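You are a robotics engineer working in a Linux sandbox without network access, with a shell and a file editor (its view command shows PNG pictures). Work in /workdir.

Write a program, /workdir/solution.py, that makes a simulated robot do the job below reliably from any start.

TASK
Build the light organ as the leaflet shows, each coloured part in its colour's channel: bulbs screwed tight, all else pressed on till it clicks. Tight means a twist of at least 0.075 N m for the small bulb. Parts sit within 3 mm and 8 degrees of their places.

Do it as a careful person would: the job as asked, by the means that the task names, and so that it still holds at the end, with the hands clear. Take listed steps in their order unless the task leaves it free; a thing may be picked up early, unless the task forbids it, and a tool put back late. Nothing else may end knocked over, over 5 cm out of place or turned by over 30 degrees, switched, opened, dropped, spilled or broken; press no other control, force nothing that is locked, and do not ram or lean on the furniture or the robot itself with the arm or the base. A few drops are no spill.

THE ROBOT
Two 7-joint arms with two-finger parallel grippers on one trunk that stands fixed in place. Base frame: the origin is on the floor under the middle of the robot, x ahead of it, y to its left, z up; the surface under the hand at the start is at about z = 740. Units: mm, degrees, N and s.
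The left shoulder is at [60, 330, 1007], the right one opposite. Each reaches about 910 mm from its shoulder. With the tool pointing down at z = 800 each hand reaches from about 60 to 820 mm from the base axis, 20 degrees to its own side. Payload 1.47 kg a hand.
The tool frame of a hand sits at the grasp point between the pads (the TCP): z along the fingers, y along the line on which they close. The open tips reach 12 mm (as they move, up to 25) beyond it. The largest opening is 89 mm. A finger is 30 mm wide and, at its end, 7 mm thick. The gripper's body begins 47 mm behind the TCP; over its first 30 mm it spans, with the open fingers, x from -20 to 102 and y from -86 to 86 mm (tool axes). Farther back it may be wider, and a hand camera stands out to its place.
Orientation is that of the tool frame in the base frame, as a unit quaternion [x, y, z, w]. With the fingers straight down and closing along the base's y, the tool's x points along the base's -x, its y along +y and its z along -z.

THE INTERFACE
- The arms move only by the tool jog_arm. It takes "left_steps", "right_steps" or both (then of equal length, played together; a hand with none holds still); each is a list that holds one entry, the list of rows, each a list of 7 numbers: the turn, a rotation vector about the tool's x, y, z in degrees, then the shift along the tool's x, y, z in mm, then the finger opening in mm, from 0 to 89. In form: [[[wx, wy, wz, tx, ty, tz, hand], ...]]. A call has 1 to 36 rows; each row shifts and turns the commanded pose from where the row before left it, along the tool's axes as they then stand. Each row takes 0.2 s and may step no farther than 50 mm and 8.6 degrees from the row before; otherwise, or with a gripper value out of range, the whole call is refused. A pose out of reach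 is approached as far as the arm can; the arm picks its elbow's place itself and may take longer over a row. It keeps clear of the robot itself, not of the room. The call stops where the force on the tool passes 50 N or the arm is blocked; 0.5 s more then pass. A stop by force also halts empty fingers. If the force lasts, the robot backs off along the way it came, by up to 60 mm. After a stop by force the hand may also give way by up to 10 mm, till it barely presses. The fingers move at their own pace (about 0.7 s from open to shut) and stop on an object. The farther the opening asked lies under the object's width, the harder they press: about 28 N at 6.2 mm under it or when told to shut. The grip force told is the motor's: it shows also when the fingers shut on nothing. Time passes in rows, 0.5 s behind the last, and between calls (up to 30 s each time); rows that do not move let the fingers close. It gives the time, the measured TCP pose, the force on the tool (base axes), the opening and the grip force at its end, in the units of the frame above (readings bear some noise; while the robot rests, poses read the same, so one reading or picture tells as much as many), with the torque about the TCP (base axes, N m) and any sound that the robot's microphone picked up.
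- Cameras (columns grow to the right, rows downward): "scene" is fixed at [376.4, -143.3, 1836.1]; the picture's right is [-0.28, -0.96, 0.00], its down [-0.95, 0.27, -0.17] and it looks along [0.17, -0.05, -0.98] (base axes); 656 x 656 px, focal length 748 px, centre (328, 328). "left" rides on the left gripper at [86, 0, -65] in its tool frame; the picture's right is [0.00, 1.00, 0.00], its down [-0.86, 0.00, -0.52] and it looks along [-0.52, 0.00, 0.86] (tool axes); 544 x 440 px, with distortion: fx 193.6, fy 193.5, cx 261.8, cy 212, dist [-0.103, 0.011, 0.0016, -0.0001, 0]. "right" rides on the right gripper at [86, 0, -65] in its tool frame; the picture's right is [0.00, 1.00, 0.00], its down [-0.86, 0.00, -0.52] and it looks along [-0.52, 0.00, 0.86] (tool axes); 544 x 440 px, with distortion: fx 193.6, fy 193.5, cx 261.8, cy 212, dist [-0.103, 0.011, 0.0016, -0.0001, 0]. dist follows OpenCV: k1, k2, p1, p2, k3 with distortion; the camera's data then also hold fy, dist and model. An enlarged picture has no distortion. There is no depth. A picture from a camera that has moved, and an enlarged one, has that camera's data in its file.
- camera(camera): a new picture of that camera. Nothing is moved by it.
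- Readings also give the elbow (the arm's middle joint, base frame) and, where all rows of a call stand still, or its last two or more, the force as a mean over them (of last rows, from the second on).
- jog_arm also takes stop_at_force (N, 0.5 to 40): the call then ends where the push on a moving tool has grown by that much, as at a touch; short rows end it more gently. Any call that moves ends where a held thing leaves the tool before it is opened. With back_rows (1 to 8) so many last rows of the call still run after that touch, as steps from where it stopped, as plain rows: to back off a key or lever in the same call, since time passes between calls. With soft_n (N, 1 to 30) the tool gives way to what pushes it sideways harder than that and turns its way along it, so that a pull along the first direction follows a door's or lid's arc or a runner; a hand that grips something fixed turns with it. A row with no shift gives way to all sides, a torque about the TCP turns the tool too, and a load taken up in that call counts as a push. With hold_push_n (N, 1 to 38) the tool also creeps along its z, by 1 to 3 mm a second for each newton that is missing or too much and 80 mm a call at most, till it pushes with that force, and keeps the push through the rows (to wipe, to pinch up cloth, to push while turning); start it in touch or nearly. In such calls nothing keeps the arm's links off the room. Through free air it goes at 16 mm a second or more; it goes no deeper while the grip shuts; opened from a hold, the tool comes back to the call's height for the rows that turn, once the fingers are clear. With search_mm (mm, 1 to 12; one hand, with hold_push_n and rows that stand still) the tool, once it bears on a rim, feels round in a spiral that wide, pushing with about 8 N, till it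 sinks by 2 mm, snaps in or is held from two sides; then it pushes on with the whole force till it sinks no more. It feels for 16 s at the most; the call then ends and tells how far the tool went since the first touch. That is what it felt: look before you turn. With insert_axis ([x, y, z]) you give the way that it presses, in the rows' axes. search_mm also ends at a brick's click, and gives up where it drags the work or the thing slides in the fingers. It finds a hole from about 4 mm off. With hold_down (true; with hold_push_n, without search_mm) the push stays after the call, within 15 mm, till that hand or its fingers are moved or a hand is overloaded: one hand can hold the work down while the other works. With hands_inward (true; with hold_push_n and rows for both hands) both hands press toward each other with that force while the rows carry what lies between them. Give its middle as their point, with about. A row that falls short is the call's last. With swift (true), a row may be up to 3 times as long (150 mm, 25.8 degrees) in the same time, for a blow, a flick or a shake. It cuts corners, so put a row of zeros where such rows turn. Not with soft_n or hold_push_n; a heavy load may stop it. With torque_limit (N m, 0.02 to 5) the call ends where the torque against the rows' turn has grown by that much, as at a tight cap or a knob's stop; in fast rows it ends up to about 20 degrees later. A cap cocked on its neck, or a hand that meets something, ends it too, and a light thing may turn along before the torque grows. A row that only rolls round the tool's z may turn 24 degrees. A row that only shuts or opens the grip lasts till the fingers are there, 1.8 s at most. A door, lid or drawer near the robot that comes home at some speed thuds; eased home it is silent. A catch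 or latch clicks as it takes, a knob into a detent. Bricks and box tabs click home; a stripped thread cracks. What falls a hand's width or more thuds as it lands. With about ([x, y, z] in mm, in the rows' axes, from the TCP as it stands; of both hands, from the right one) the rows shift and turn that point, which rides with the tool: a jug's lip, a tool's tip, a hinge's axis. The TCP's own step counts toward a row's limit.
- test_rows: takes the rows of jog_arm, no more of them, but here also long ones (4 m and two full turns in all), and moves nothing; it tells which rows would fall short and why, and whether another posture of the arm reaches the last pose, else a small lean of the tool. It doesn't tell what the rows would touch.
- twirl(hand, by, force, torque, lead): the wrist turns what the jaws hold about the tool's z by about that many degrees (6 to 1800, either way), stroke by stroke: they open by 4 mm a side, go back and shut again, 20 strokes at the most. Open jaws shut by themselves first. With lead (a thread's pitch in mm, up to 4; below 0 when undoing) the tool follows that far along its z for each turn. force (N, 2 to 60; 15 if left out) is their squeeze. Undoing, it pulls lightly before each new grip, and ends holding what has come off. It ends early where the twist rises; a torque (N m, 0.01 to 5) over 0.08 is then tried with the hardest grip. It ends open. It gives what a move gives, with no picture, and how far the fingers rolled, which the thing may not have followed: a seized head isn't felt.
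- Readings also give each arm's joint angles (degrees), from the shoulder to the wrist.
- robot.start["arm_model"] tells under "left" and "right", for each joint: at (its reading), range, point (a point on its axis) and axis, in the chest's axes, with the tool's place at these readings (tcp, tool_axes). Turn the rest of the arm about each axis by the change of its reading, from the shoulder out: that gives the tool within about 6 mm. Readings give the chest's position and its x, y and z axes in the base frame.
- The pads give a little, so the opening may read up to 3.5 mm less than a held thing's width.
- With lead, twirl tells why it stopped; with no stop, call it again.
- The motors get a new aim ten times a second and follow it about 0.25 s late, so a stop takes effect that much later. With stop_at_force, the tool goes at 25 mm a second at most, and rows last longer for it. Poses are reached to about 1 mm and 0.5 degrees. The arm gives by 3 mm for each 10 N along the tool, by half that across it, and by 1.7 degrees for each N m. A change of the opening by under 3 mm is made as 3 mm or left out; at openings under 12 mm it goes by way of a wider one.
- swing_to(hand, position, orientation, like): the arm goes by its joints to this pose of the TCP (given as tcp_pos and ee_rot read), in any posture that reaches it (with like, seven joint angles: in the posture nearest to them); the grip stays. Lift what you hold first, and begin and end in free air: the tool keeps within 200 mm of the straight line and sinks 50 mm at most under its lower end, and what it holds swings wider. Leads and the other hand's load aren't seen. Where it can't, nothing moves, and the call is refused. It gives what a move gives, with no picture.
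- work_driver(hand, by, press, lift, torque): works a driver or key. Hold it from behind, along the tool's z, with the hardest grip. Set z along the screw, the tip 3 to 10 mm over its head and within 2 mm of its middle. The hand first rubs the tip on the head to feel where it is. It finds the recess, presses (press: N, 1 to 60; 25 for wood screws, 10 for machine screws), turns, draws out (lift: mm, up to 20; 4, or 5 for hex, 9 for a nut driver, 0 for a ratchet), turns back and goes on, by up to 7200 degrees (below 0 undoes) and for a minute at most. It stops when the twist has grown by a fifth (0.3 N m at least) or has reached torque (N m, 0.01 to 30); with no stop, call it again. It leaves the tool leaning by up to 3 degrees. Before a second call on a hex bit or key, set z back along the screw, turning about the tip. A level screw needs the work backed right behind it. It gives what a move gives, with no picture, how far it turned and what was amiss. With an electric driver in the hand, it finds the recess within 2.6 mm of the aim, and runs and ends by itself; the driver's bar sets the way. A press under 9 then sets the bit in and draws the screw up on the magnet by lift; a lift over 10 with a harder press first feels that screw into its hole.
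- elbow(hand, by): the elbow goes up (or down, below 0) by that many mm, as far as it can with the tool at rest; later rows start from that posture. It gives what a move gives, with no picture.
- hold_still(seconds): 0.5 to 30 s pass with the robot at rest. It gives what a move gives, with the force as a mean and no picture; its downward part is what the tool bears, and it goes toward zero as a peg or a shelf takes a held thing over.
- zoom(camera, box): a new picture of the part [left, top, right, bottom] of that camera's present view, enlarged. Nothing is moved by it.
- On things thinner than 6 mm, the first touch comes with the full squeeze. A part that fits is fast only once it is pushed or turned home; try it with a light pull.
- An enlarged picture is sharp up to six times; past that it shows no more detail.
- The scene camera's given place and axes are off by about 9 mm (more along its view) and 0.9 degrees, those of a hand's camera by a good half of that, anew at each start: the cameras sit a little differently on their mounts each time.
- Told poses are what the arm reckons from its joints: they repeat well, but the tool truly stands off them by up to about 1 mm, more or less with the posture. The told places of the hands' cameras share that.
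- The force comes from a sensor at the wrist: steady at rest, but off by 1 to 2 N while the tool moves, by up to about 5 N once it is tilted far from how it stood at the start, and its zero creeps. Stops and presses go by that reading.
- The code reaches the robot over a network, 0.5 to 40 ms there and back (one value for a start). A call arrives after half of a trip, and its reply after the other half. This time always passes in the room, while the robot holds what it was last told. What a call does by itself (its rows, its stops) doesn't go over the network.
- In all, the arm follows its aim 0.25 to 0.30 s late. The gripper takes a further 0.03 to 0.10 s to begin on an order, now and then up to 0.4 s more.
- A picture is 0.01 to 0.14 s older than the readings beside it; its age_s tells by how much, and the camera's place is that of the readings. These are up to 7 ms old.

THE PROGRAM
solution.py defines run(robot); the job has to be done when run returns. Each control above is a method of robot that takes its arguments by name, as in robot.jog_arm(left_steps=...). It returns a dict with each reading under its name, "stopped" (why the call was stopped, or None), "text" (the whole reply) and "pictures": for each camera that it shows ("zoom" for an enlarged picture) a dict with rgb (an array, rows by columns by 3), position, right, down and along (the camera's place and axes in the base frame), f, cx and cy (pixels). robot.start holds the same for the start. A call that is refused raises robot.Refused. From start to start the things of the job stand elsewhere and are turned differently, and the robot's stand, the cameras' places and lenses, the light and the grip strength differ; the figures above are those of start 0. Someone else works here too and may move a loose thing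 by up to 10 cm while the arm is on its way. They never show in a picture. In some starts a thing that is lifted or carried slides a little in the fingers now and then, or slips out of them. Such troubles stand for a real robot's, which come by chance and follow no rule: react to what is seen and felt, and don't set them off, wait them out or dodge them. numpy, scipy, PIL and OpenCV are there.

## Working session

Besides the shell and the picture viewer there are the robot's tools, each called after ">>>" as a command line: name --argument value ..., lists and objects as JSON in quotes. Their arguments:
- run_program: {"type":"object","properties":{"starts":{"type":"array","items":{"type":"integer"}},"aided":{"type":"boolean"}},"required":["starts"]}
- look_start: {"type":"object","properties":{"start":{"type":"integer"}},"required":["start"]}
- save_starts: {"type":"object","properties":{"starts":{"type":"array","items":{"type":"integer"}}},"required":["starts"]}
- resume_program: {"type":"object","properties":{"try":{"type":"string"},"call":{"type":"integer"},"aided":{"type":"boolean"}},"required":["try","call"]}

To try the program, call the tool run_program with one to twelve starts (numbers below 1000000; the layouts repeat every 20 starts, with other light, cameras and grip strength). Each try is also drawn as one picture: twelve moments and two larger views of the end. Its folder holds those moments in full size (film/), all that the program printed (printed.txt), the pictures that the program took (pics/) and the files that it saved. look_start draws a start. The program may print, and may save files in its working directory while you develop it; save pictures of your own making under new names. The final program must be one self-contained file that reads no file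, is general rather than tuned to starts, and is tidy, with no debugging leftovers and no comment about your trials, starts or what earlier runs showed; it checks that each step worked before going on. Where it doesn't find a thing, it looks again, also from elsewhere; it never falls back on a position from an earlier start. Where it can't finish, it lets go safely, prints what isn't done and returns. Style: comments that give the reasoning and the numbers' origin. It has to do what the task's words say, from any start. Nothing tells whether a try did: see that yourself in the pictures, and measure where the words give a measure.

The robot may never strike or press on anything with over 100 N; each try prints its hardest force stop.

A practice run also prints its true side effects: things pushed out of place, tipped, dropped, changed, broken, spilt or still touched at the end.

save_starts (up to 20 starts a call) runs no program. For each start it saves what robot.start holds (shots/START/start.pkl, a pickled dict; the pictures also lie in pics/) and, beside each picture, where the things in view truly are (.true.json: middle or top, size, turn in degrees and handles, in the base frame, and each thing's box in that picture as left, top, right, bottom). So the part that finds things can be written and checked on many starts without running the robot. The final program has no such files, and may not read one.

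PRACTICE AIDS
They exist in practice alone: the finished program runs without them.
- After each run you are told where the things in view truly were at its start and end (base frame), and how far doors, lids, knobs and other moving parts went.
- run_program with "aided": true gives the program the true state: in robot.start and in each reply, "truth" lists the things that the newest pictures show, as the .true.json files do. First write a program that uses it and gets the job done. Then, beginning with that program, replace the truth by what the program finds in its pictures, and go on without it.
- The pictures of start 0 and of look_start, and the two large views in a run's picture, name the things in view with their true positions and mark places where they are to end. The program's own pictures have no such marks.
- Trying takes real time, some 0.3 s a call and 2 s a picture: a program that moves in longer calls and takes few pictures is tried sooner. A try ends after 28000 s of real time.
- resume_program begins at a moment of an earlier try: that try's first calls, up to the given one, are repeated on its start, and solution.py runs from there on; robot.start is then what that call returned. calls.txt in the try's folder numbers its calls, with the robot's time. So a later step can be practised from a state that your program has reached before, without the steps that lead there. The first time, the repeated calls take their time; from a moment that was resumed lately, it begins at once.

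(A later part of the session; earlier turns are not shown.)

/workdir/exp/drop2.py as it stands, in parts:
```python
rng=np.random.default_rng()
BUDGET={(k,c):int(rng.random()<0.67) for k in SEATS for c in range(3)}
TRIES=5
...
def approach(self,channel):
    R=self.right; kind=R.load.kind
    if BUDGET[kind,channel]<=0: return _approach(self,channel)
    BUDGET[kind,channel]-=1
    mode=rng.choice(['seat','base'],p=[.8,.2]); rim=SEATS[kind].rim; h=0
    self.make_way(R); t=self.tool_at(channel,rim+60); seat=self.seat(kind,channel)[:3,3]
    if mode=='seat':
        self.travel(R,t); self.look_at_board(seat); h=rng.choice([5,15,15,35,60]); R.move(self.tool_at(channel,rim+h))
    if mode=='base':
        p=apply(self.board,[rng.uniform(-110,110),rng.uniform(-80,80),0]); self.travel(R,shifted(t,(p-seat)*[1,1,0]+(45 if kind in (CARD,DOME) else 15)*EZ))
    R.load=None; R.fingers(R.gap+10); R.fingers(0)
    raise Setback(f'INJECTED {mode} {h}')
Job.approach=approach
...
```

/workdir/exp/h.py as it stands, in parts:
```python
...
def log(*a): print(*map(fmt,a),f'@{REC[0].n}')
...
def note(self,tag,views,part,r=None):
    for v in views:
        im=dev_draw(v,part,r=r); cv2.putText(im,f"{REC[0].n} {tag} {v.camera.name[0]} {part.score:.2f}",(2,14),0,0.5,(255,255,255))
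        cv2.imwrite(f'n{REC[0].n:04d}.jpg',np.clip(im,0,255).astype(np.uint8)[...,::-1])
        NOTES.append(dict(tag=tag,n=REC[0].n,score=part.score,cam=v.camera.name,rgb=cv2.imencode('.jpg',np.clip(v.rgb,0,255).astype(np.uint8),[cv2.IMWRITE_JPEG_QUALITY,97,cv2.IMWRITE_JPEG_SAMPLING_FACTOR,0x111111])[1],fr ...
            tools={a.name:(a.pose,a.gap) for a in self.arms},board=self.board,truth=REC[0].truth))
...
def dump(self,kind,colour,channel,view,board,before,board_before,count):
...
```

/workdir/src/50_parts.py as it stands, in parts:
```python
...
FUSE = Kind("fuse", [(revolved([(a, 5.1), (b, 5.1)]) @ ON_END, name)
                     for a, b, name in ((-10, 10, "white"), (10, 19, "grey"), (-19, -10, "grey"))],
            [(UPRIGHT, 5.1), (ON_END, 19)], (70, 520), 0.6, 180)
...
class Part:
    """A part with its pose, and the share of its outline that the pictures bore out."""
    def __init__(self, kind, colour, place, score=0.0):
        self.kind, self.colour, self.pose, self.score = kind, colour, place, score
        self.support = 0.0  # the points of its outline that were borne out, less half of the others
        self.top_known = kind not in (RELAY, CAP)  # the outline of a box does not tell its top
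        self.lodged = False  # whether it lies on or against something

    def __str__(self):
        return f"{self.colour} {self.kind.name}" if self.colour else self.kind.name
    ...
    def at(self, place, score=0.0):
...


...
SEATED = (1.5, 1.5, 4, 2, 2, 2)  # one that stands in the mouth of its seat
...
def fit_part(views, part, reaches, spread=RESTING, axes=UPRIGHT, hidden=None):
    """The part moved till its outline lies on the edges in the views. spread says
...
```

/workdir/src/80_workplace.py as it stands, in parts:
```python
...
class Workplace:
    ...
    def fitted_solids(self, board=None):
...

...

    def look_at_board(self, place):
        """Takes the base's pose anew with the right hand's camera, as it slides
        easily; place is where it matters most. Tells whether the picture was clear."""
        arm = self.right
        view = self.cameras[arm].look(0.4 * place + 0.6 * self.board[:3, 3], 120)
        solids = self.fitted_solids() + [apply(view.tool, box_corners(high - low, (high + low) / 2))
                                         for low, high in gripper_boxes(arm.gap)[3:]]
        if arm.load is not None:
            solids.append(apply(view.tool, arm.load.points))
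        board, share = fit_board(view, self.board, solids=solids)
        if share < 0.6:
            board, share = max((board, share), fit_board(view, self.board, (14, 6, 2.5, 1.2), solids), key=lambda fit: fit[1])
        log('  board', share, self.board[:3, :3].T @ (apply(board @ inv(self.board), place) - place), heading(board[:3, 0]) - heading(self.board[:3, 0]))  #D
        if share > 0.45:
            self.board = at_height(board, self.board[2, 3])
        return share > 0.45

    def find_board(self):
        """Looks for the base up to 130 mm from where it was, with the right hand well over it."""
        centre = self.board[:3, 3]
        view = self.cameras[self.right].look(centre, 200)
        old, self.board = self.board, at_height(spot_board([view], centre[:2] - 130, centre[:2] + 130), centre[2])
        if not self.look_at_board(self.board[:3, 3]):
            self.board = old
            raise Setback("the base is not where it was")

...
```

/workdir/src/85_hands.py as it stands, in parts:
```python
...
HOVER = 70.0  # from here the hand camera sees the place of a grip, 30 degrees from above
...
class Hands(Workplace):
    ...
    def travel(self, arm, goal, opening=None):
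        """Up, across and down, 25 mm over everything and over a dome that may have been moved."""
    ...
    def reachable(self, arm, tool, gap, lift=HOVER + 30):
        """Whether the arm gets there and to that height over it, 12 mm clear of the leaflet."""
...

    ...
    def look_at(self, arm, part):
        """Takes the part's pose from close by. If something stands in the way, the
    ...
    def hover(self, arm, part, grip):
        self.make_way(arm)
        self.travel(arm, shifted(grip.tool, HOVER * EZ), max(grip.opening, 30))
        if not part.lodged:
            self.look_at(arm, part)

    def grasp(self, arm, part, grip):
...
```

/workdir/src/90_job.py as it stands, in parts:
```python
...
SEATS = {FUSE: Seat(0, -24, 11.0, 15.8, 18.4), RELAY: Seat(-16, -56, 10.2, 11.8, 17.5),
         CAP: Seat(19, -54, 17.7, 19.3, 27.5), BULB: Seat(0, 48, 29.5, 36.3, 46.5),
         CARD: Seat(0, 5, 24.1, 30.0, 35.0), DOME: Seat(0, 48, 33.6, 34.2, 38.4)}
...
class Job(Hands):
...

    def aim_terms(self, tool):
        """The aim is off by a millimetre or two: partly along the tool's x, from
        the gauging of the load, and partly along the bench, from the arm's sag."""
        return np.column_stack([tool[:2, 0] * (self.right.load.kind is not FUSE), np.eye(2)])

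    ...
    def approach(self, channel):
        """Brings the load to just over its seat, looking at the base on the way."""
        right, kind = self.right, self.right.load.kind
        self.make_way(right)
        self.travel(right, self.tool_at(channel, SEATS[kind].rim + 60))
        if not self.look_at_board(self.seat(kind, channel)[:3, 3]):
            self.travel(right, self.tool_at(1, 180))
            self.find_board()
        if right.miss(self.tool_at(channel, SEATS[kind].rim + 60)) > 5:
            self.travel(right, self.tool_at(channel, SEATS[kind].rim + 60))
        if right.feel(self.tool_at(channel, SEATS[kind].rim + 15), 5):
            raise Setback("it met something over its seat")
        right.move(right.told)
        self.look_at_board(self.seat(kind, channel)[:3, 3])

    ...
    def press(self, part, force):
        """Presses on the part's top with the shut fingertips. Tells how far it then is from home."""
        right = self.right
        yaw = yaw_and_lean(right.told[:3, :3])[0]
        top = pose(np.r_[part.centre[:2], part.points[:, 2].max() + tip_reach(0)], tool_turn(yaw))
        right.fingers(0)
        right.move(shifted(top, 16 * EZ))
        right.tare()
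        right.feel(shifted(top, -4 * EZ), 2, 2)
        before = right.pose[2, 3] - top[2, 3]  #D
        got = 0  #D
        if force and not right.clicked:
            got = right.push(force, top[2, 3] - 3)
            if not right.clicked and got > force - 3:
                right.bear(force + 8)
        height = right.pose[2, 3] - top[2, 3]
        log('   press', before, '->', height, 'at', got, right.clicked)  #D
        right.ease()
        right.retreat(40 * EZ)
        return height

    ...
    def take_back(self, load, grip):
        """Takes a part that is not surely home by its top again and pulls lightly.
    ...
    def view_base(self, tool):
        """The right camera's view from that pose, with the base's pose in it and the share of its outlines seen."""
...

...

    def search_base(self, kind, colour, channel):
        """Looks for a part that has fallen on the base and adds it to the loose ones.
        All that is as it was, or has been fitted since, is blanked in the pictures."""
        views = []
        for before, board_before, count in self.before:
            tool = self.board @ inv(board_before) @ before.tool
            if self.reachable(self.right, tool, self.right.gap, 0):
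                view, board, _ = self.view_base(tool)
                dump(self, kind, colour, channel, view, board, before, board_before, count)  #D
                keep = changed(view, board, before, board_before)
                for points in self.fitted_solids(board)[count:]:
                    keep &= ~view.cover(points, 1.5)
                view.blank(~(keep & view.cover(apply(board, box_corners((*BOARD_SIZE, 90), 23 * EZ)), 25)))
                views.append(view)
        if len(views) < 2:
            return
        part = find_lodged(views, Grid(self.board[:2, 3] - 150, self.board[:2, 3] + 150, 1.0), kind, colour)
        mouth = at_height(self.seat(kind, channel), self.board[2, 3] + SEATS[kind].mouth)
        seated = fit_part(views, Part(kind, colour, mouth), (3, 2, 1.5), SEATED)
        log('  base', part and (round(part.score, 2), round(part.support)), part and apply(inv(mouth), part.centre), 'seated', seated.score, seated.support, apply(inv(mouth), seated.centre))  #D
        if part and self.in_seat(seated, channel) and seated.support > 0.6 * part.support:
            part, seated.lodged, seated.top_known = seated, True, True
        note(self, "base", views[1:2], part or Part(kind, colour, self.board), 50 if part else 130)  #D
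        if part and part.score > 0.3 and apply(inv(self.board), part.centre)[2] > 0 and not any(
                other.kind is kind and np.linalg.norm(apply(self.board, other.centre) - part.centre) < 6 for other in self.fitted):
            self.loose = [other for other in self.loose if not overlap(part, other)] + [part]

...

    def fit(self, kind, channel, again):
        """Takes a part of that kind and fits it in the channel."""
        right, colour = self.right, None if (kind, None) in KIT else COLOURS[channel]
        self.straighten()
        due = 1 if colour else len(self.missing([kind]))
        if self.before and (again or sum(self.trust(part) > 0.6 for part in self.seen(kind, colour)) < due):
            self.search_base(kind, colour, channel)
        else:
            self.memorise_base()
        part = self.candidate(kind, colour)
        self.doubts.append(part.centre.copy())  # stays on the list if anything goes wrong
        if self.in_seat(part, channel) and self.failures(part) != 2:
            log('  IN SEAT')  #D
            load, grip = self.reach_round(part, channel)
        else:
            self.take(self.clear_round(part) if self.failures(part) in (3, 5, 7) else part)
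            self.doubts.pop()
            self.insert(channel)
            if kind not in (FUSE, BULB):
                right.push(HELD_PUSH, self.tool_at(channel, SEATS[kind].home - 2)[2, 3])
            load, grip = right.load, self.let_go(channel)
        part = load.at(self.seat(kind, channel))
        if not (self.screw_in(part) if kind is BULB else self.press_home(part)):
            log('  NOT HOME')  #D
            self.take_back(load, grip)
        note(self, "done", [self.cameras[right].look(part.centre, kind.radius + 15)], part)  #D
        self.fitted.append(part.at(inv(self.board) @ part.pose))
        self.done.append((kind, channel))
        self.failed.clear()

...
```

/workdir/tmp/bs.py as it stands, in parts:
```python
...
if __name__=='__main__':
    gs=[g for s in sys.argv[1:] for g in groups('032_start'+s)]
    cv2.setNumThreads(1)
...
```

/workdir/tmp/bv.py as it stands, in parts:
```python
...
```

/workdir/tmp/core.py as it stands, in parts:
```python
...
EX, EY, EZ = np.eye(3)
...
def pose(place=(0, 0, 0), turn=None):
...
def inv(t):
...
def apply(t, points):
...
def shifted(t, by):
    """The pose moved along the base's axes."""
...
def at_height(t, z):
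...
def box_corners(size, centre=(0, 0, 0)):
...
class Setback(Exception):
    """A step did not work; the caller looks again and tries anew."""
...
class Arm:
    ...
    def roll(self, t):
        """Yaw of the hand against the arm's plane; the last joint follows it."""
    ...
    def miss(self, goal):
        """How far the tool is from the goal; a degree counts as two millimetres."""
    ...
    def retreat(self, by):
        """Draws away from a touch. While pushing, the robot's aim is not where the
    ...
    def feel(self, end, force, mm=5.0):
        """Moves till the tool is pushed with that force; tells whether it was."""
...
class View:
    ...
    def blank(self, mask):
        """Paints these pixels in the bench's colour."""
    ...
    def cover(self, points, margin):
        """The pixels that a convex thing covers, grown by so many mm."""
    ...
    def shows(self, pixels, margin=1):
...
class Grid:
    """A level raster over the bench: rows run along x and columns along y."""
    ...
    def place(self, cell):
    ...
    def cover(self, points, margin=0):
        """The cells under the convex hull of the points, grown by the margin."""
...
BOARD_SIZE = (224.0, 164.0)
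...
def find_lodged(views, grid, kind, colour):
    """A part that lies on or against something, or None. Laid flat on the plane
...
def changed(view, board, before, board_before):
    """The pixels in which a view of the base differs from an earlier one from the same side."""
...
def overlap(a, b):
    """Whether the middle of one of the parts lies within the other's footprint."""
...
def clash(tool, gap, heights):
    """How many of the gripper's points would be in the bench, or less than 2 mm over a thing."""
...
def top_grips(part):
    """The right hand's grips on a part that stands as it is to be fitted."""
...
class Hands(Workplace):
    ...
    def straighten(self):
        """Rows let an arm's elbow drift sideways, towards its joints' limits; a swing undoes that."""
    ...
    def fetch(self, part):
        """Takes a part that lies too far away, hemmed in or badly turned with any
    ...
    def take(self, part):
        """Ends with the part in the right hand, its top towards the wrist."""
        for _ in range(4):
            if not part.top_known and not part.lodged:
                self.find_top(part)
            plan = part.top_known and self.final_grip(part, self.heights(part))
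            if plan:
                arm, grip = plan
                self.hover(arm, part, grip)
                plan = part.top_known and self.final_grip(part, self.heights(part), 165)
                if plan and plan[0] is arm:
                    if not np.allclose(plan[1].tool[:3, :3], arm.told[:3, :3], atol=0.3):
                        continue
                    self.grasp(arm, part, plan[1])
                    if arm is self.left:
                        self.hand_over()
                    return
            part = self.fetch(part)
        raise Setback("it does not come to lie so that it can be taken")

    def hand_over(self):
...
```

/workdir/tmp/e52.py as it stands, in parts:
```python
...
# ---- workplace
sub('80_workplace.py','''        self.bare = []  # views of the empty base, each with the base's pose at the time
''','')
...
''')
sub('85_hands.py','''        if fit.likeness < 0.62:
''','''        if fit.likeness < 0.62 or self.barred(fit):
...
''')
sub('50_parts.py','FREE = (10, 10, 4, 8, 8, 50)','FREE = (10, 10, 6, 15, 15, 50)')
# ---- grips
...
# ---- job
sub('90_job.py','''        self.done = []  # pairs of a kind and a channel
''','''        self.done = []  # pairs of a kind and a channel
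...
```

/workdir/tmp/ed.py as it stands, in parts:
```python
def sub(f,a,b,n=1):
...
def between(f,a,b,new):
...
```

```bash
cd /workdir && cat > tmp/e53.py <<'E'
from ed import *
sub('50_parts.py','''        self.lodged = False  # whether it lies on or against something
''','''        self.lodged = False  # whether it lies on or against something
        self.on_base = None  # if that is the base, its pose in the base's frame
''')
sub('80_workplace.py','''    def look_at_board(self, place):
        """Takes the base's pose anew with the right hand's camera, as it slides
        easily; place is where it matters most. Tells whether the picture was clear."""
        arm = self.right
''','''    def look_at_board(self, arm, place):
        """Takes the base's pose anew with that hand's camera, as it slides easily;
        place is where it matters most. Tells whether the picture was clear."""
''')
sub('80_workplace.py','self.look_at_board(self.board','self.look_at_board(self.right, self.board')
sub('85_hands.py','''        if not part.lodged:
            self.look_at(arm, part)
''','''        if part.on_base is not None:
            self.look_at_board(arm, part.centre)
            part.pose = self.board @ part.on_base
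        elif not part.lodged:
            self.look_at(arm, part)
''')
sub('90_job.py','self.look_at_board(self.seat','self.look_at_board(right, self.seat',5)
sub('90_job.py','''    def aim_terms(''','''    def mouth(self, kind, channel):
        return at_height(self.seat(kind, channel), self.board[2, 3] + SEATS[kind].mouth)

    def aim_terms(''')
sub('90_job.py','''        """Presses on the part's top with the shut fingertips. Tells how far it then is from home."""
        right = self.right
''','''        """Presses on the part's top with the shut fingertips, unless it stands as
        high as on the rim. Tells how far it then is from home."""
        right, seat = self.right, SEATS[part.kind]
''')
sub('90_job.py','''        if force and not right.clicked:
''','''        if force and not right.clicked and right.pose[2, 3] - top[2, 3] < seat.rim - seat.home:
''')
between('90_job.py','    def search_base(','    def fit(','''    def base_changes(self):
        """Views of what is new on the base: all that is as it was, or has been fitted
        since, is blanked. Each view is shifted so that it has the base in its known
        place, which takes the arm's errors out of what it shows."""
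        views = []
        for before, board_before, count in self.before:
            tool = self.board @ inv(board_before) @ before.tool
            if not self.reachable(self.right, tool, self.right.gap, 0):
                continue
            view, board, share = self.view_base(tool)
            dump(self, *self.wanted, view, board, before, board_before, count)  #D
            keep = changed(view, board, before, board_before)
            for points in self.fitted_solids(board)[count:]:
                keep &= ~view.cover(points, 1.5)
            view.blank(~(keep & view.cover(apply(board, box_corners((*BOARD_SIZE, 90), 23 * EZ)), 25)))
            if share > 0.35:
                view.told = self.board @ inv(board) @ view.told
                views.append(view)
        return views

    def search_base(self, kind, colour, channel):
        """Looks for a part that has fallen on the base and adds it to the loose ones."""
        self.wanted = kind, colour, channel  #D
        views, centre = self.base_changes(), self.board[:2, 3]
        part = len(views) > 1 and find_lodged(views, Grid(centre - 150, centre + 150, 1.0), kind, colour)
        if not part:
            log('  base: nothing', len(views))  #D
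            return
        seated = fit_part(views, Part(kind, colour, self.mouth(kind, channel)), (3, 2, 1.5), SEATED)
        seated.lodged = seated.top_known = True
        log('  base', part.score, part.support, apply(inv(self.mouth(kind, channel)), part.centre), 'seated', seated.support, apply(inv(self.mouth(kind, channel)), seated.centre))  #D
        if self.in_seat(seated, channel) and seated.support > 0.6 * part.support:
            part = seated
        note(self, "base", views[1:2], part, 50)  #D
        part.on_base = inv(self.board) @ part.pose
        at_home = any(other.kind is kind and np.linalg.norm(other.centre - part.on_base[:3, 3]) < 6
                      for other in self.fitted)
        if part.score > 0.3 and part.on_base[2, 3] > 0 and not at_home:
            self.loose = [other for other in self.loose if not overlap(part, other)] + [part]

    def in_seat(self, part, channel):
        """Whether the part stands square in that seat. Its height is seen less well than its place."""
        off = inv(self.mouth(part.kind, channel)) @ part.pose
        square = abs(off[0, 0]) if part.kind is FUSE else off[2, 2] * part.top_known
        return np.linalg.norm(off[:2, 3]) < 3 and abs(off[2, 3]) < 6 and square > 0.96

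    def reach_round(self, part, channel):
        """Brings the open fingers round a part that has fallen straight into its seat.
        Gives the load and the grip, as if they had just let go of it."""
        right, heights = self.right, self.heights(part)

        def best_grip():
            part.pose = self.mouth(part.kind, channel)
            return min(top_grips(part), key=lambda g: clash(g.tool, g.opening, heights) + abs(right.roll(g.tool)) / 10)

        self.travel(right, shifted(best_grip().tool, HOVER * EZ), best_grip().opening)
        self.look_at_board(right, part.centre)
        grip = best_grip()
        self.travel(right, shifted(grip.tool, HOVER * EZ), grip.opening)
        if right.feel(grip.tool, 4):
            if right.miss(grip.tool) > 3:
                raise Setback("the fingers met something on their way down")
            right.retreat(EZ)
        right.clicked, right.rest = False, grip.tool[:3, :3]
        self.loose.remove(part)
        return part.at(inv(right.pose) @ part.pose), grip

''')
sub('90_job.py','''            load, grip = self.reach_round(part, channel)
''','''            load, grip = self.reach_round(part, channel)
            if kind is FUSE:  # one end mostly rests on its plate, so it must not be pressed
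                self.take_back(load, grip)
''')
E
cd tmp && python3 e53.py && cd .. && grep -n "look_at_board" src/* | cut -c1-150; sed -i 's/self.look_at_board(seat)/self.look_at_board(R,seat)/' exp/drop2.py; cat build.py | head -30
```

```text
src/80_workplace.py:175:    def look_at_board(self, arm, place):
src/80_workplace.py:196:        if not self.look_at_board(self.right, self.board[:3, 3]):
src/85_hands.py:189:            self.look_at_board(arm, part.centre)
src/90_job.py:74:        if not self.look_at_board(right, self.seat(kind, channel)[:3, 3]):
src/90_job.py:82:        self.look_at_board(right, self.seat(kind, channel)[:3, 3])
src/90_job.py:305:        self.look_at_board(right, part.centre)
import sys,glob
src=''.join(open(f).read() for f in sorted(glob.glob('/workdir/src/*.py')))
open('/workdir/tmp/core.py','w').write(src)
if sys.argv[1:]==['final']:
    src=''.join(l for l in src.splitlines(True) if not l.rstrip().endswith('#D'))
else:
    for x in sys.argv[1:]: src+='\n\n'+open(x).read()
open('/workdir/solution.py','w').write(src.rstrip()+'\n')
compile(src,'solution.py','exec')
```

```bash
cd /workdir && cat > tmp/e54.py <<'E'
from ed import *
sub('85_hands.py','''            part = self.fetch(part)
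        raise''','''            part = self.fetch(part)
            self.straighten()
        raise''')
E
(cd tmp && python3 e54.py); sed -i 's/int(rng.random()<0.67)/int(rng.random()<(0.67 if k is FUSE else 0.4))/; s/\[5,15,15,35,60\]/[10,15,15,35,60]/; s/^TRIES=5/TRIES=6/' exp/drop2.py; python3 build.py exp/h.py exp/drop2.py; rm -f runs/03[0-1]_start*/state*.z; df -h /workdir | tail -1; python3 -m pyflakes tmp/core.py 2>/dev/null | grep -v "undefined name '\(log\|note\|dump\|where\|checkpoint\|traceback\)'" | head
```

```text
/dev/vda        252G   56G   27G  68% /
```

>>> run_program --starts '[22,25,28,29,31,33]' --aided true

```text
start 22: the program ran to its end; ended at 3085 s after 1833 calls; force stops 0; side effects: none; picture: runs/033_start22/film.png
truly, at the start (base frame, mm): light organ base middle [578.0, -240.0, 761.0], turned -90.0 degrees; red filter card middle [759.0, -412.0, 745.0], turned 55.0 degrees; cartridge fuse middle [432.0, -156.0, 745.0], turned 101.0 degrees; lamp relay middle [773.0, 77.0, 748.0], turned 90.0 degrees; red fader cap middle [700.0, -251.0, 747.0], turned 149.0 degrees; small bulb middle [354.0, 95.0, 753.0], turned -96.0 degrees; red lamp dome middle [492.0, -540.0, 765.0], turned -72.0 degrees; yellow filter card middle [721.0, -515.0, 745.0], turned -155.0 degrees; cartridge fuse middle [725.0, -323.0, 745.0], turned -107.0 degrees; lamp relay middle [769.0, -205.0, 748.0], turned -141.0 degrees; yellow fader cap middle [770.0, -323.0, 747.0], turned -40.0 degrees; small bulb middle [696.0, -201.0, 753.0], turned -158.0 degrees; yellow lamp dome middle [621.0, -544.0, 765.0], turned -70.0 degrees; blue filter card middle [352.0, -353.0, 745.0], turned 179.0 degrees; cartridge fuse middle [603.0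, -107.0, 745.0], turned 8.0 degrees; lamp relay middle [387.0, -117.0, 748.0], turned 24.0 degrees
truly, at the end (base frame, mm): light organ base middle [578.0, -240.0, 761.0], turned -90.0 degrees; red filter card middle [582.0, -168.0, 786.0], turned 90.0 degrees; cartridge fuse middle [554.0, -312.0, 773.0], turned 90.0 degrees; lamp relay middle [521.0, -224.0, 772.0], turned 90.0 degrees; red fader cap middle [523.0, -187.0, 780.0], turned -90.0 degrees; small bulb middle [625.0, -168.0, 792.0], turned -98.0 degrees; red lamp dome middle [625.0, -168.0, 796.0], turned 97.0 degrees; yellow filter card middle [583.0, -240.0, 786.0], turned 91.0 degrees; cartridge fuse middle [554.0, -240.0, 773.0], turned -90.0 degrees; lamp relay middle [522.0, -296.0, 772.0], turned 90.0 degrees; yellow fader cap middle [524.0, -259.0, 780.0], turned -90.0 degrees; small bulb middle [626.0, -240.0, 792.0], turned -89.0 degrees; yellow lamp dome middle [626.0, -240.0, 796.0], turned 94.0 degrees; blue filter card middle [582.0, -312.0, 786.0], turned 90.0 degrees; cartridge fuse middle [553.0, -168.0, 773.0], turned -90.0 degrees; lamp relay middle [521.0, -152.0, 772.0], turned 90.0 degrees

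start 25: the program ran to its end; ended at 3216 s after 1974 calls; force stops 0; side effects: none; picture: runs/033_start25/film.png
truly, at the start (base frame, mm): light organ base middle [546.0, -236.0, 761.0], turned -90.0 degrees; red filter card middle [492.0, -500.0, 745.0], turned -162.0 degrees; cartridge fuse middle [773.0, -73.0, 745.0], turned 158.0 degrees; lamp relay middle [565.0, 6.0, 748.0], turned -151.0 degrees; red fader cap middle [547.0, -540.0, 747.0], turned -154.0 degrees; small bulb middle [352.0, -52.0, 753.0], turned -133.0 degrees; red lamp dome middle [681.0, -592.0, 765.0], turned -73.0 degrees; yellow filter card middle [410.0, -288.0, 745.0], turned -56.0 degrees; cartridge fuse middle [547.0, 53.0, 745.0], turned -38.0 degrees; lamp relay middle [349.0, -140.0, 748.0], turned 142.0 degrees; yellow fader cap middle [686.0, -312.0, 747.0], turned 172.0 degrees; small bulb middle [466.0, 37.0, 753.0], turned -65.0 degrees; yellow lamp dome middle [764.0, -345.0, 765.0], turned -81.0 degrees; blue filter card middle [718.0, -426.0, 745.0], turned 164.0 degrees; cartridge fuse middle [712.0, -31.0, 745.0], turned 177.0 degrees; lamp relay middle [407.0, -107.0, 748.0], turned -89.0 degrees
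truly, at the end (base frame, mm): light organ base middle [547.0, -237.0, 761.0], turned -91.0 degrees; red filter card middle [552.0, -165.0, 787.0], turned 89.0 degrees; cartridge fuse middle [522.0, -308.0, 773.0], turned 89.0 degrees; lamp relay middle [492.0, -148.0, 772.0], turned 89.0 degrees; red fader cap middle [493.0, -183.0, 780.0], turned -91.0 degrees; small bulb middle [595.0, -165.0, 792.0], turned -81.0 degrees; red lamp dome middle [595.0, -165.0, 796.0], turned 74.0 degrees; yellow filter card middle [551.0, -237.0, 786.0], turned 89.0 degrees; cartridge fuse middle [523.0, -164.0, 773.0], turned -91.0 degrees; lamp relay middle [490.0, -292.0, 772.0], turned 89.0 degrees; yellow fader cap middle [492.0, -255.0, 780.0], turned -91.0 degrees; small bulb middle [595.0, -237.0, 791.0], turned -86.0 degrees; yellow lamp dome middle [595.0, -237.0, 796.0], turned 111.0 degrees; blue filter card middle [550.0, -309.0, 786.0], turned 89.0 degrees; cartridge fuse middle [523.0, -236.0, 773.0], turned 89.0 degrees; lamp relay middle [491.0, -220.0, 772.0], turned 90.0 degrees

start 28: the program ran to its end; ended at 4248 s after 2614 calls; force stops 0; side effects: none; picture: runs/033_start28/film.png
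truly, at the start (base frame, mm): light organ base middle [578.0, -240.0, 761.0], turned -90.0 degrees; red filter card middle [440.0, -205.0, 745.0], turned -39.0 degrees; cartridge fuse middle [416.0, -71.0, 745.0], turned 118.0 degrees; lamp relay middle [585.0, -1.0, 748.0], turned 77.0 degrees; red fader cap middle [446.0, -378.0, 747.0], turned -95.0 degrees; small bulb middle [745.0, -110.0, 753.0], turned -3.0 degrees; red lamp dome middle [684.0, -582.0, 765.0], turned 74.0 degrees; yellow filter card middle [461.0, -309.0, 745.0], turned 53.0 degrees; cartridge fuse middle [513.0, 36.0, 745.0], turned 73.0 degrees; lamp relay middle [731.0, -315.0, 748.0], turned -116.0 degrees; yellow fader cap middle [343.0, -346.0, 747.0], turned -115.0 degrees; small bulb middle [775.0, 51.0, 753.0], turned -20.0 degrees; yellow lamp dome middle [723.0, -465.0, 765.0], turned 145.0 degrees; blue filter card middle [770.0, -245.0, 745.0], turned 51.0 degrees; cartridge fuse middle [362.0, -178.0, 745.0], turned 166.0 degrees; lamp relay middle [736.0, -171.0, 748.0], turned 18.0 degrees
truly, at the end (base frame, mm): light organ base middle [577.0, -240.0, 761.0], turned -89.0 degrees; red filter card middle [581.0, -168.0, 786.0], turned 91.0 degrees; cartridge fuse middle [502.0, -151.0, 767.0], turned 83.0 degrees; lamp relay middle [520.0, -153.0, 772.0], turned 91.0 degrees; red fader cap middle [523.0, -188.0, 780.0], turned -90.0 degrees; small bulb middle [625.0, -240.0, 792.0], turned -94.0 degrees; red lamp dome middle [624.0, -168.0, 796.0], turned 95.0 degrees; yellow filter card middle [582.0, -240.0, 786.0], turned 91.0 degrees; cartridge fuse middle [552.0, -169.0, 773.0], turned 91.0 degrees; lamp relay middle [521.0, -225.0, 772.0], turned 90.0 degrees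; yellow fader cap middle [523.0, -260.0, 780.0], turned -90.0 degrees; small bulb middle [626.0, -312.0, 792.0], turned 103.0 degrees; yellow lamp dome middle [625.0, -240.0, 796.0], turned 86.0 degrees; blue filter card middle [582.0, -312.0, 786.0], turned 91.0 degrees; cartridge fuse middle [553.0, -241.0, 773.0], turned -89.0 degrees; lamp relay middle [522.0, -297.0, 772.0], turned -90.0 degrees

start 29: the program ran to its end; ended at 4205 s after 2488 calls; force stops 0; side effects: none; picture: runs/033_start29/film.png
truly, at the start (base frame, mm): light organ base middle [439.0, -244.0, 761.0], turned -167.0 degrees; red filter card middle [680.0, -148.0, 745.0], turned 177.0 degrees; cartridge fuse middle [488.0, 115.0, 745.0], turned 67.0 degrees; lamp relay middle [422.0, -8.0, 748.0], turned -178.0 degrees; red fader cap middle [632.0, -290.0, 747.0], turned -33.0 degrees; small bulb middle [665.0, 106.0, 753.0], turned 95.0 degrees; red lamp dome middle [712.0, -539.0, 765.0], turned 146.0 degrees; yellow filter card middle [706.0, -363.0, 745.0], turned -150.0 degrees; cartridge fuse middle [361.0, -87.0, 745.0], turned -28.0 degrees; lamp relay middle [716.0, -6.0, 748.0], turned 110.0 degrees; yellow fader cap middle [441.0, -382.0, 747.0], turned 39.0 degrees; small bulb middle [426.0, -68.0, 753.0], turned -171.0 degrees; yellow lamp dome middle [812.0, -508.0, 765.0], turned 75.0 degrees; blue filter card middle [730.0, -283.0, 745.0], turned 59.0 degrees; cartridge fuse middle [590.0, 46.0, 745.0], turned -38.0 degrees; lamp relay middle [735.0, -63.0, 748.0], turned -145.0 degrees
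truly, at the end (base frame, mm): light organ base middle [445.0, -237.0, 761.0], turned -174.0 degrees; red filter card middle [517.0, -234.0, 786.0], turned 7.0 degrees; cartridge fuse middle [443.0, -213.0, 774.0], turned -174.0 degrees; lamp relay middle [383.0, -188.0, 772.0], turned 6.0 degrees; red fader cap middle [492.0, -178.0, 780.0], turned 6.0 degrees; small bulb middle [379.0, -293.0, 792.0], turned 27.0 degrees; red lamp dome middle [522.0, -277.0, 796.0], turned -153.0 degrees; yellow filter card middle [446.0, -242.0, 786.0], turned 6.0 degrees; cartridge fuse middle [447.0, -197.0, 767.0], turned 6.0 degrees; lamp relay middle [526.0, -172.0, 772.0], turned 6.0 degrees; yellow fader cap middle [420.0, -186.0, 780.0], turned 6.0 degrees; small bulb middle [451.0, -285.0, 791.0], turned -169.0 degrees; yellow lamp dome middle [451.0, -285.0, 796.0], turned -178.0 degrees; blue filter card middle [374.0, -250.0, 787.0], turned 7.0 degrees; cartridge fuse middle [514.0, -206.0, 774.0], turned 6.0 degrees; lamp relay middle [455.0, -180.0, 772.0], turned 6.0 degrees

start 31: the program ran to its end; ended at 4951 s after 3168 calls; force stops 1, the hardest at 50 N; side effects: none; picture: runs/033_start31/film.png
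truly, at the start (base frame, mm): light organ base middle [602.0, -233.0, 761.0], turned -90.0 degrees; red filter card middle [332.0, -374.0, 745.0], turned -150.0 degrees; cartridge fuse middle [738.0, -28.0, 745.0], turned -6.0 degrees; lamp relay middle [360.0, 84.0, 748.0], turned -97.0 degrees; red fader cap middle [733.0, -311.0, 747.0], turned -43.0 degrees; small bulb middle [715.0, 39.0, 753.0], turned 81.0 degrees; red lamp dome middle [430.0, -289.0, 765.0], turned -153.0 degrees; yellow filter card middle [661.0, -424.0, 745.0], turned -91.0 degrees; cartridge fuse middle [445.0, 28.0, 745.0], turned -67.0 degrees; lamp relay middle [532.0, 3.0, 748.0], turned 10.0 degrees; yellow fader cap middle [471.0, -385.0, 747.0], turned -79.0 degrees; small bulb middle [765.0, -122.0, 753.0], turned -74.0 degrees; yellow lamp dome middle [738.0, -450.0, 765.0], turned 125.0 degrees; blue filter card middle [526.0, -591.0, 745.0], turned -69.0 degrees; cartridge fuse middle [440.0, -78.0, 745.0], turned -132.0 degrees; lamp relay middle [777.0, -216.0, 748.0], turned -29.0 degrees
truly, at the end (base frame, mm): light organ base middle [600.0, -235.0, 761.0], turned -89.0 degrees; red filter card middle [604.0, -163.0, 786.0], turned 91.0 degrees; cartridge fuse middle [575.0, -164.0, 773.0], turned -89.0 degrees; lamp relay middle [544.0, -220.0, 772.0], turned 91.0 degrees; red fader cap middle [545.0, -183.0, 780.0], turned 91.0 degrees; small bulb middle [648.0, -234.0, 791.0], turned -71.0 degrees; red lamp dome middle [647.0, -162.0, 796.0], turned 111.0 degrees; yellow filter card middle [605.0, -235.0, 786.0], turned 91.0 degrees; cartridge fuse middle [576.0, -235.0, 773.0], turned -89.0 degrees; lamp relay middle [543.0, -148.0, 772.0], turned 91.0 degrees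; yellow fader cap middle [547.0, -255.0, 780.0], turned 91.0 degrees; small bulb middle [647.0, -162.0, 792.0], turned -92.0 degrees; yellow lamp dome middle [648.0, -234.0, 796.0], turned 69.0 degrees; blue filter card middle [607.0, -307.0, 786.0], turned 91.0 degrees; cartridge fuse middle [526.0, -283.0, 767.0], turned -88.0 degrees; lamp relay middle [545.0, -292.0, 772.0], turned 91.0 degrees

start 33: the program ran to its end; ended at 3773 s after 2295 calls; force stops 0; side effects: none; picture: runs/033_start33/film.png
truly, at the start (base frame, mm): light organ base middle [555.0, -310.0, 761.0], turned -91.0 degrees; red filter card middle [633.0, -686.0, 745.0], turned 156.0 degrees; cartridge fuse middle [530.0, -43.0, 745.0], turned 52.0 degrees; lamp relay middle [669.0, -195.0, 748.0], turned 166.0 degrees; red fader cap middle [300.0, -470.0, 747.0], turned 23.0 degrees; small bulb middle [735.0, -152.0, 753.0], turned 77.0 degrees; red lamp dome middle [819.0, -576.0, 765.0], turned -124.0 degrees; yellow filter card middle [417.0, -639.0, 745.0], turned -6.0 degrees; cartridge fuse middle [776.0, 0.0, 745.0], turned 167.0 degrees; lamp relay middle [689.0, -240.0, 748.0], turned 173.0 degrees; yellow fader cap middle [752.0, -239.0, 747.0], turned -87.0 degrees; small bulb middle [764.0, -338.0, 753.0], turned 104.0 degrees; yellow lamp dome middle [696.0, -451.0, 765.0], turned -72.0 degrees; blue filter card middle [697.0, -365.0, 745.0], turned 151.0 degrees; cartridge fuse middle [450.0, -110.0, 745.0], turned -123.0 degrees; lamp relay middle [352.0, -102.0, 748.0], turned -83.0 degrees
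truly, at the end (base frame, mm): light organ base middle [555.0, -310.0, 761.0], turned -91.0 degrees; red filter card middle [560.0, -238.0, 786.0], turned 90.0 degrees; cartridge fuse middle [532.0, -237.0, 773.0], turned 89.0 degrees; lamp relay middle [498.0, -365.0, 772.0], turned -91.0 degrees; red fader cap middle [501.0, -256.0, 780.0], turned 89.0 degrees; small bulb middle [602.0, -382.0, 792.0], turned -161.0 degrees; red lamp dome middle [604.0, -238.0, 796.0], turned 78.0 degrees; yellow filter card middle [559.0, -310.0, 786.0], turned 89.0 degrees; cartridge fuse middle [530.0, -381.0, 773.0], turned 89.0 degrees; lamp relay middle [499.0, -293.0, 772.0], turned 90.0 degrees; yellow fader cap middle [501.0, -328.0, 780.0], turned 90.0 degrees; small bulb middle [604.0, -238.0, 792.0], turned -91.0 degrees; yellow lamp dome middle [603.0, -310.0, 796.0], turned 89.0 degrees; blue filter card middle [559.0, -382.0, 786.0], turned -90.0 degrees; cartridge fuse middle [531.0, -310.0, 773.0], turned -91.0 degrees; lamp relay middle [500.0, -221.0, 772.0], turned 89.0 degrees
```

```bash
cd /workdir; for s in 22 25 28 29 31 33; do echo "== $s"; grep -E "^The |While|Stopped|AGAIN|NOT HOME|Traceback|Error|MISSING|IN SEAT|  base [0-9]" runs/033_start$s/log.txt | sed 's/ seated.*@/ @/; s/the fingers //; s/^The //; s/INJECTED/INJ/' | cut -c1-90 | awk '{printf "%s; ", $0} END {print ""}' | tr -s ' ' | cut -c1-2600; done
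```

```text
== 22
fuse 2: INJ seat 15 @200; base 0.5 78.05 [-0.9 0.3 4.2] @263; IN SEAT @263; fuse 2: it did not go home @276; relay 1: INJ base 0 @510; relay 2: INJ seat 35 @685; base 0.48 55.4 [8.2 -48.2 -26.1] @749; relay 2: closed to 36.0 mm instead of 24 @759; base 0.44 40.47 [8.1 -48.2 -26.0] @824; fader cap 1: INJ seat 60 @977; base 0.63 105.62 [-10.9 -72.2 -31.4] @1043; dome 2: it has slipped out of @1744; While clearing the hands: it has slipped out of the fingers; While clearing the hands: it has slipped out of the fingers; base 0.42 112.01 [-0.0 -0.2 1.5] @1809; IN SEAT @1809; MISSING []; 
== 25
fuse 1: closed to 0.0 mm instead of 38 @144; fuse 1: INJ seat 60 @223; base 0.5 82.15 [0.2 -0.1 2.2] @288; IN SEAT @288; fuse 1: it did not go home @301; relay 0: INJ seat 15 @502; base 0.47 54.96 [2.6 1.2 3.6] @567; fader cap 2: INJ seat 35 @944; base 0.53 75.77 [0.1 -0.1 -1.8] @1009; IN SEAT @1009; bulb 0: INJ base 0 @1071; base 0.44 67.6 [146.8 -41.4 -13.6] @1135; AGAIN @1450; filter card 2: INJ seat 15 @1540; base 0.51 119.47 [0.4 -0.2 2.0] @1606; IN SEAT @1606; dome 0: INJ seat 60 @1676; base 0.65 395.91 [-0.1 0.4 -0.2] @1740; IN SEAT @1740; dome 1: INJ seat 15 @1805; base 0.74 483.68 [-0.3 -0.0 -0.4] @1871; IN SEAT @1871; MISSING []; 
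== 28
fuse 0: closed to 0.0 mm instead of 38 @85; fuse 1: INJ base 0 @220; fuse 2: INJ base 0 @353; base 0.48 67.03 [-163.1 -49.7 -9.0] @418; fuse 2: closed to 0.0 mm instead of 30 @427; base 0.48 66.85 [-162.3 -49.3 -8.2] @490; fuse 2: closed to 0.0 mm instead of 28 @495; base 0.52 91.04 [-160.4 -49.8 -10.6] @561; fuse 2: closed to 0.0 mm instead of 31 @566; base 0.51 90.3 [-159.5 -49.1 -7.5] @631; fuse 2: closed to 0.0 mm instead of 10 @637; base 0.47 63.36 [-159.5 -50.5 -9.9] @700; fuse 2: closed to 0.0 mm instead of 30 @708; relay 0: INJ seat 35 @812; base 0.33 0.63 [-0.6 -1.4 -3.3] @877; relay 1: INJ seat 15 @1065; base 0.43 40.37 [2.6 -0.6 1.1] @1131; relay 2: INJ base 0 @1267; base 0.42 35.93 [-189.0 -35.3 -25.6] @1330; fader cap 0: INJ seat 15 @1428; base 0.55 83.62 [2.8 -1.4 2.8] @1493; bulb 0: INJ base 0 @1756; base 0.5 113.4 [202.0 -90.6 -42.7] @1818; bulb 2: INJ seat 15 @1988; base 0.58 123.54 [2.0 0.8 1.2] @2054; IN SEAT @2054; filter card 1: INJ seat 60 @2239; base 0.54 129.52 [-1.1 0.5 0.2] @2301; IN SEAT @2301; MISSING [('fuse', 2)]; 
== 29
fuse 0: INJ seat 15 @92; base 0.58 134.34 [0.0 -0.5 4.4] @157; IN SEAT @157; fuse 0: it did not go home @170; fuse 1: INJ seat 15 @290; base 0.47 51.93 [1.7 -1.6 -0.6] @355; fuse 1: closed to 0.0 mm instead of 12 @364; base 0.5 90.56 [-0.3 0.2 2.7] @430; fuse 1: closed to 42.4 mm instead of 39 @440; base 0.46 67.05 [-0.3 0.2 2.7] @505; fuse 1: closed to 14.0 mm instead of 10 @512; base 0.49 79.91 [-0.3 0.3 2.7] @578; fuse 1: closed to 14.0 mm instead of 10 @585; base 0.46 66.27 [-0.4 0.3 2.7] @650; base 0.52 97.51 [-78.8 -13.1 -7.6] @686; fuse 2: closed to 0.0 mm instead of 39 @692; base 0.49 85.79 [-77.4 -13.2 -7.6] @757; fuse 2: have caught something that is fast @763; base 0.45 61.73 [-77.4 -14.9 -7.1] @829; fuse 2: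 closed to 0.0 mm instead of 39 @835; base 0.46 70.55 [-78.0 -14.5 -7.6] @899; fuse 2: closed to 0.0 mm instead of 39 @904; base 0.43 54.26 [-79.2 -16.8 -7.1] @970; fuse 2: closed to 0.0 mm instead of 39 @975; base 0.42 49.5 [-79.1 -16.8 -8.3] @1040; fuse 2: met something on their way down @1045; relay 2: INJ seat 35 @1289; base 0.63 132.71 [-19.2 7.3 -1.3] @1354; fader cap 0: INJ seat 60 @1499; base 0.62 125.72 [-0.7 0.1 -1.3] @1565; IN SEAT @1565; fader cap 2: INJ seat 15 @1649; base 0.56 116.22 [-21.5 -59.8 -34.7] @1714; filter card 1: INJ seat 15 @2077; base 0.52 113.57 [-1.1 0.9 0.1] @2142; IN SEAT @2142; dome 0: INJ seat 15 @2277; base 0.64 320.06 [-0.4 0.3 0.4] @2342; IN SEAT @2342; MISSING [('fuse', 2)]; 
== 31
fuse 0: INJ base 0 @87; base 0.59 127.85 [157.8 12.6 -8.4] @149; fuse 0: closed to 0.0 mm instead of 31 @154; base 0.52 97.71 [161.2 16.1 -8.0] @219; fuse 0: closed to 0.0 mm instead of 39 @224; base 0.54 107.28 [161.2 14.3 -7.7] @290; fuse 0: closed to 0.0 mm instead of 10 @295; base 0.5 85.85 [164.2 15.2 -7.6] @358; fuse 1: INJ seat 15 @493; base 0.49 68.96 [-0.2 0.9 6.4] @559; fuse 1: closed to 0.0 mm instead of 10 @568; base 0.49 74.52 [0.9 -0.1 1.6] @631; fuse 1: closed to 14.0 mm instead of 10 @638; base 0.49 78.32 [0.8 -0.0 1.5] @703; fuse 1: closed to 43.0 mm instead of 39 @712; base 0.48 71.6 [0.7 -0.2 1.7] @778; fuse 1: closed to 14.0 mm instead of 10 @783; base 0.49 76.4 [0.9 -0.0 1.5] @846; base 0.56 108.81 [-77.6 -12.6 -7.2] @882; fuse 2: closed to 0.0 mm instead of 39 @887; base 0.52 94.05 [-76.5 -13.2 -8.6] @952; fuse 2: INJ base 0 @1024; base 0.44 50.35 [-27.9 -47.6 -7.2] @1086; fuse 2: closed to 0.0 mm instead of 10 @1091; base 0.54 97.2 [-28.0 -49.8 -7.3] @1156; fuse 2: closed to 0.0 mm instead of 10 @1163; base 0.47 65.36 [-25.1 -48.7 -7.8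] @1229; fuse 2: closed to 0.0 mm instead of 10 @1236; base 0.44 52.08 [-25.2 -48.2 -7.5] @1302; fuse 2: closed to 0.0 mm instead of 10 @1311; relay 0: INJ base 0 @1402; base 0.73 226.13 [133.8 166.6 -25.2] @1466; fader cap 1: it is not where it was @1730; fader cap 1: it is not where it was @1800; fader cap 1: it is not where it was @1875; fader cap 1: it is not where it was @1998; fader cap 1: it is not where it was @2068; filter card 2: INJ seat 15 @2659; base 0.67 226.37 [0.9 2.4 1.4] @2724; IN SEAT @2724; dome 0: INJ seat 15 @2790; base 0.64 381.68 [-0.2 0.3 -0.4] @2857; IN SEAT @2857; dome 1: INJ seat 15 @2923; base 0.72 451.02 [-0.0 0.3 -0.3] @2986; IN SEAT @2986; dome 2: INJ base 0 @3049; MISSING [('fuse', 2)]; 
== 33
fuse 0: INJ seat 35 @107; base 0.47 69.57 [-1.6 -1.1 4.2] @170; IN SEAT @170; fuse 0: it did not go home @183; fuse 1: INJ seat 15 @321; base 0.49 78.45 [-1.3 0.9 4.9] @386; IN SEAT @386; fuse 1: it did not go home @399; fuse 2: INJ seat 60 @524; base 0.47 72.86 [-0.4 0.0 3.9] @589; IN SEAT @589; fuse 2: it did not go home @602; fader cap 0: INJ seat 35 @961; base 0.69 119.72 [-45.5 -61.9 -32.5] @1025; fader cap 2: INJ seat 10 @1227; base 0.49 59.29 [-0.0 -0.4 -1.1] @1292; IN SEAT @1292; bulb 1: INJ base 0 @1418; filter card 0: INJ seat 35 @1649; base 0.71 249.33 [-3.4 0.4 -0.4] @1715; IN SEAT @1715; dome 1: INJ seat 15 @2013; base 0.75 507.92 [-0.1 -0.0 -0.2] @2078; IN SEAT @2078; dome 2: INJ base 0 @2120; base 0.61 340.76 [-25.3 -33.8 19.7] @2182; MISSING []; 
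```

```bash
cd /workdir && cat > tmp/x.sh <<'E'
awk -v a=$2 -v b=$3 '{n=0; if (match($0,/@[0-9]+$/)) n=substr($0,RSTART+1)+0; else if (match($0,/^  \[[0-9]+/)) n=substr($0,4,RLENGTH-3)+0; if(n>=a&&n<=b) print substr($0,1,170)}' /workdir/runs/$1/log.txt | grep -v "NO SWING"; echo --
E
sh tmp/x.sh 033_start22 1735 1752; sh tmp/x.sh 033_start31 1715 2150 | grep -v -E "sweep|survey|base: no"; sed -i "s/groups('032_start'+s)/groups(('032' if s in '20 21 23 24 26 27' else '033')+'_start'+s)/" tmp/bs.py tmp/bv.py; python3 tmp/nn.py 033_start31 1720-2100
```

```text
  load r by l 0.98 [0.1 -0.1 1.0] [-0.4 -0.1 0.0] @1736
  load r by r 0.78 [0.1 0.3 0.1] [0.6 1.4 0.1] @1737
  board 0.89 [-0.1 0.2 -0.1] -0.02 @1740
  [1744 jog_arm t=2968.7] stopped in row 3 (right hand): the held thing left the tool; the commanded pose is now the measured one
The dome 2: it has slipped out of the fingers @1744
  [1745 jog_arm t=2969.2] stopped in row 1 (right hand): the held thing left the tool; the commanded pose is now the measured one
 @1745
  [1746 jog_arm t=2969.9] stopped in row 2 (right hand): the held thing left the tool; the commanded pose is now the measured one
 @1746
--
  memo [-48, -36, -24, -12, 0, 12, 24, 36, 48] 0.9 0.95 0.95 @1723
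  candidates 470,-386:0.66 @1723
  marks [([0, 1, 0], 0.02), ([-1, 0, 0], 0.03), ([0, 0, 1], 0.8)] @1725
  aside 0.62 0.52 [-0.0 0.0 1.0] False False @1730
The fader cap 1: it is not where it was @1730
fader cap 1 @1787
  candidates 470,-386:0.76 539,136:0.21 @1793
  marks [([0, 1, 0], 0.02), ([-1, 0, 0], 0.03), ([0, 0, 1], 0.82)] @1795
  aside 0.59 0.52 [0.0 -0.0 1.0] False False @1800
The fader cap 1: it is not where it was @1800
fader cap 1 @1859
  candidates 469,-386:0.68 539,193:0.17 540,248:0.17 @1865
  aside 0.5 0.54 [-1.0 0.0 0.0] False False @1870
  marks [([0, 0, 1], 0.79), ([-1, 0, 0], 0.02), ([0, -1, 0], 0.11)] @1870
  aside 0.6 0.52 [0.0 0.0 1.0] False False @1875
The fader cap 1: it is not where it was @1875
fader cap 1 @1934
  candidates 469,-385:0.56 540,136:0.22 539,248:0.10 600,137:-0.13 @1991
  marks [([0, 1, 0], 0.03), ([-1, 0, 0], 0.03), ([0, 0, 1], 0.85)] @1993
  aside 0.57 0.51 [0.0 -0.0 1.0] False False @1998
The fader cap 1: it is not where it was @1998
fader cap 1 @2057
  candidates 469,-386:0.53 539,193:0.16 540,248:0.15 @2063
  aside 0.5 0.5 [-1.0 0.0 0.0] False False @2068
The fader cap 1: it is not where it was @2068
fader cap 1 @2127
--
```

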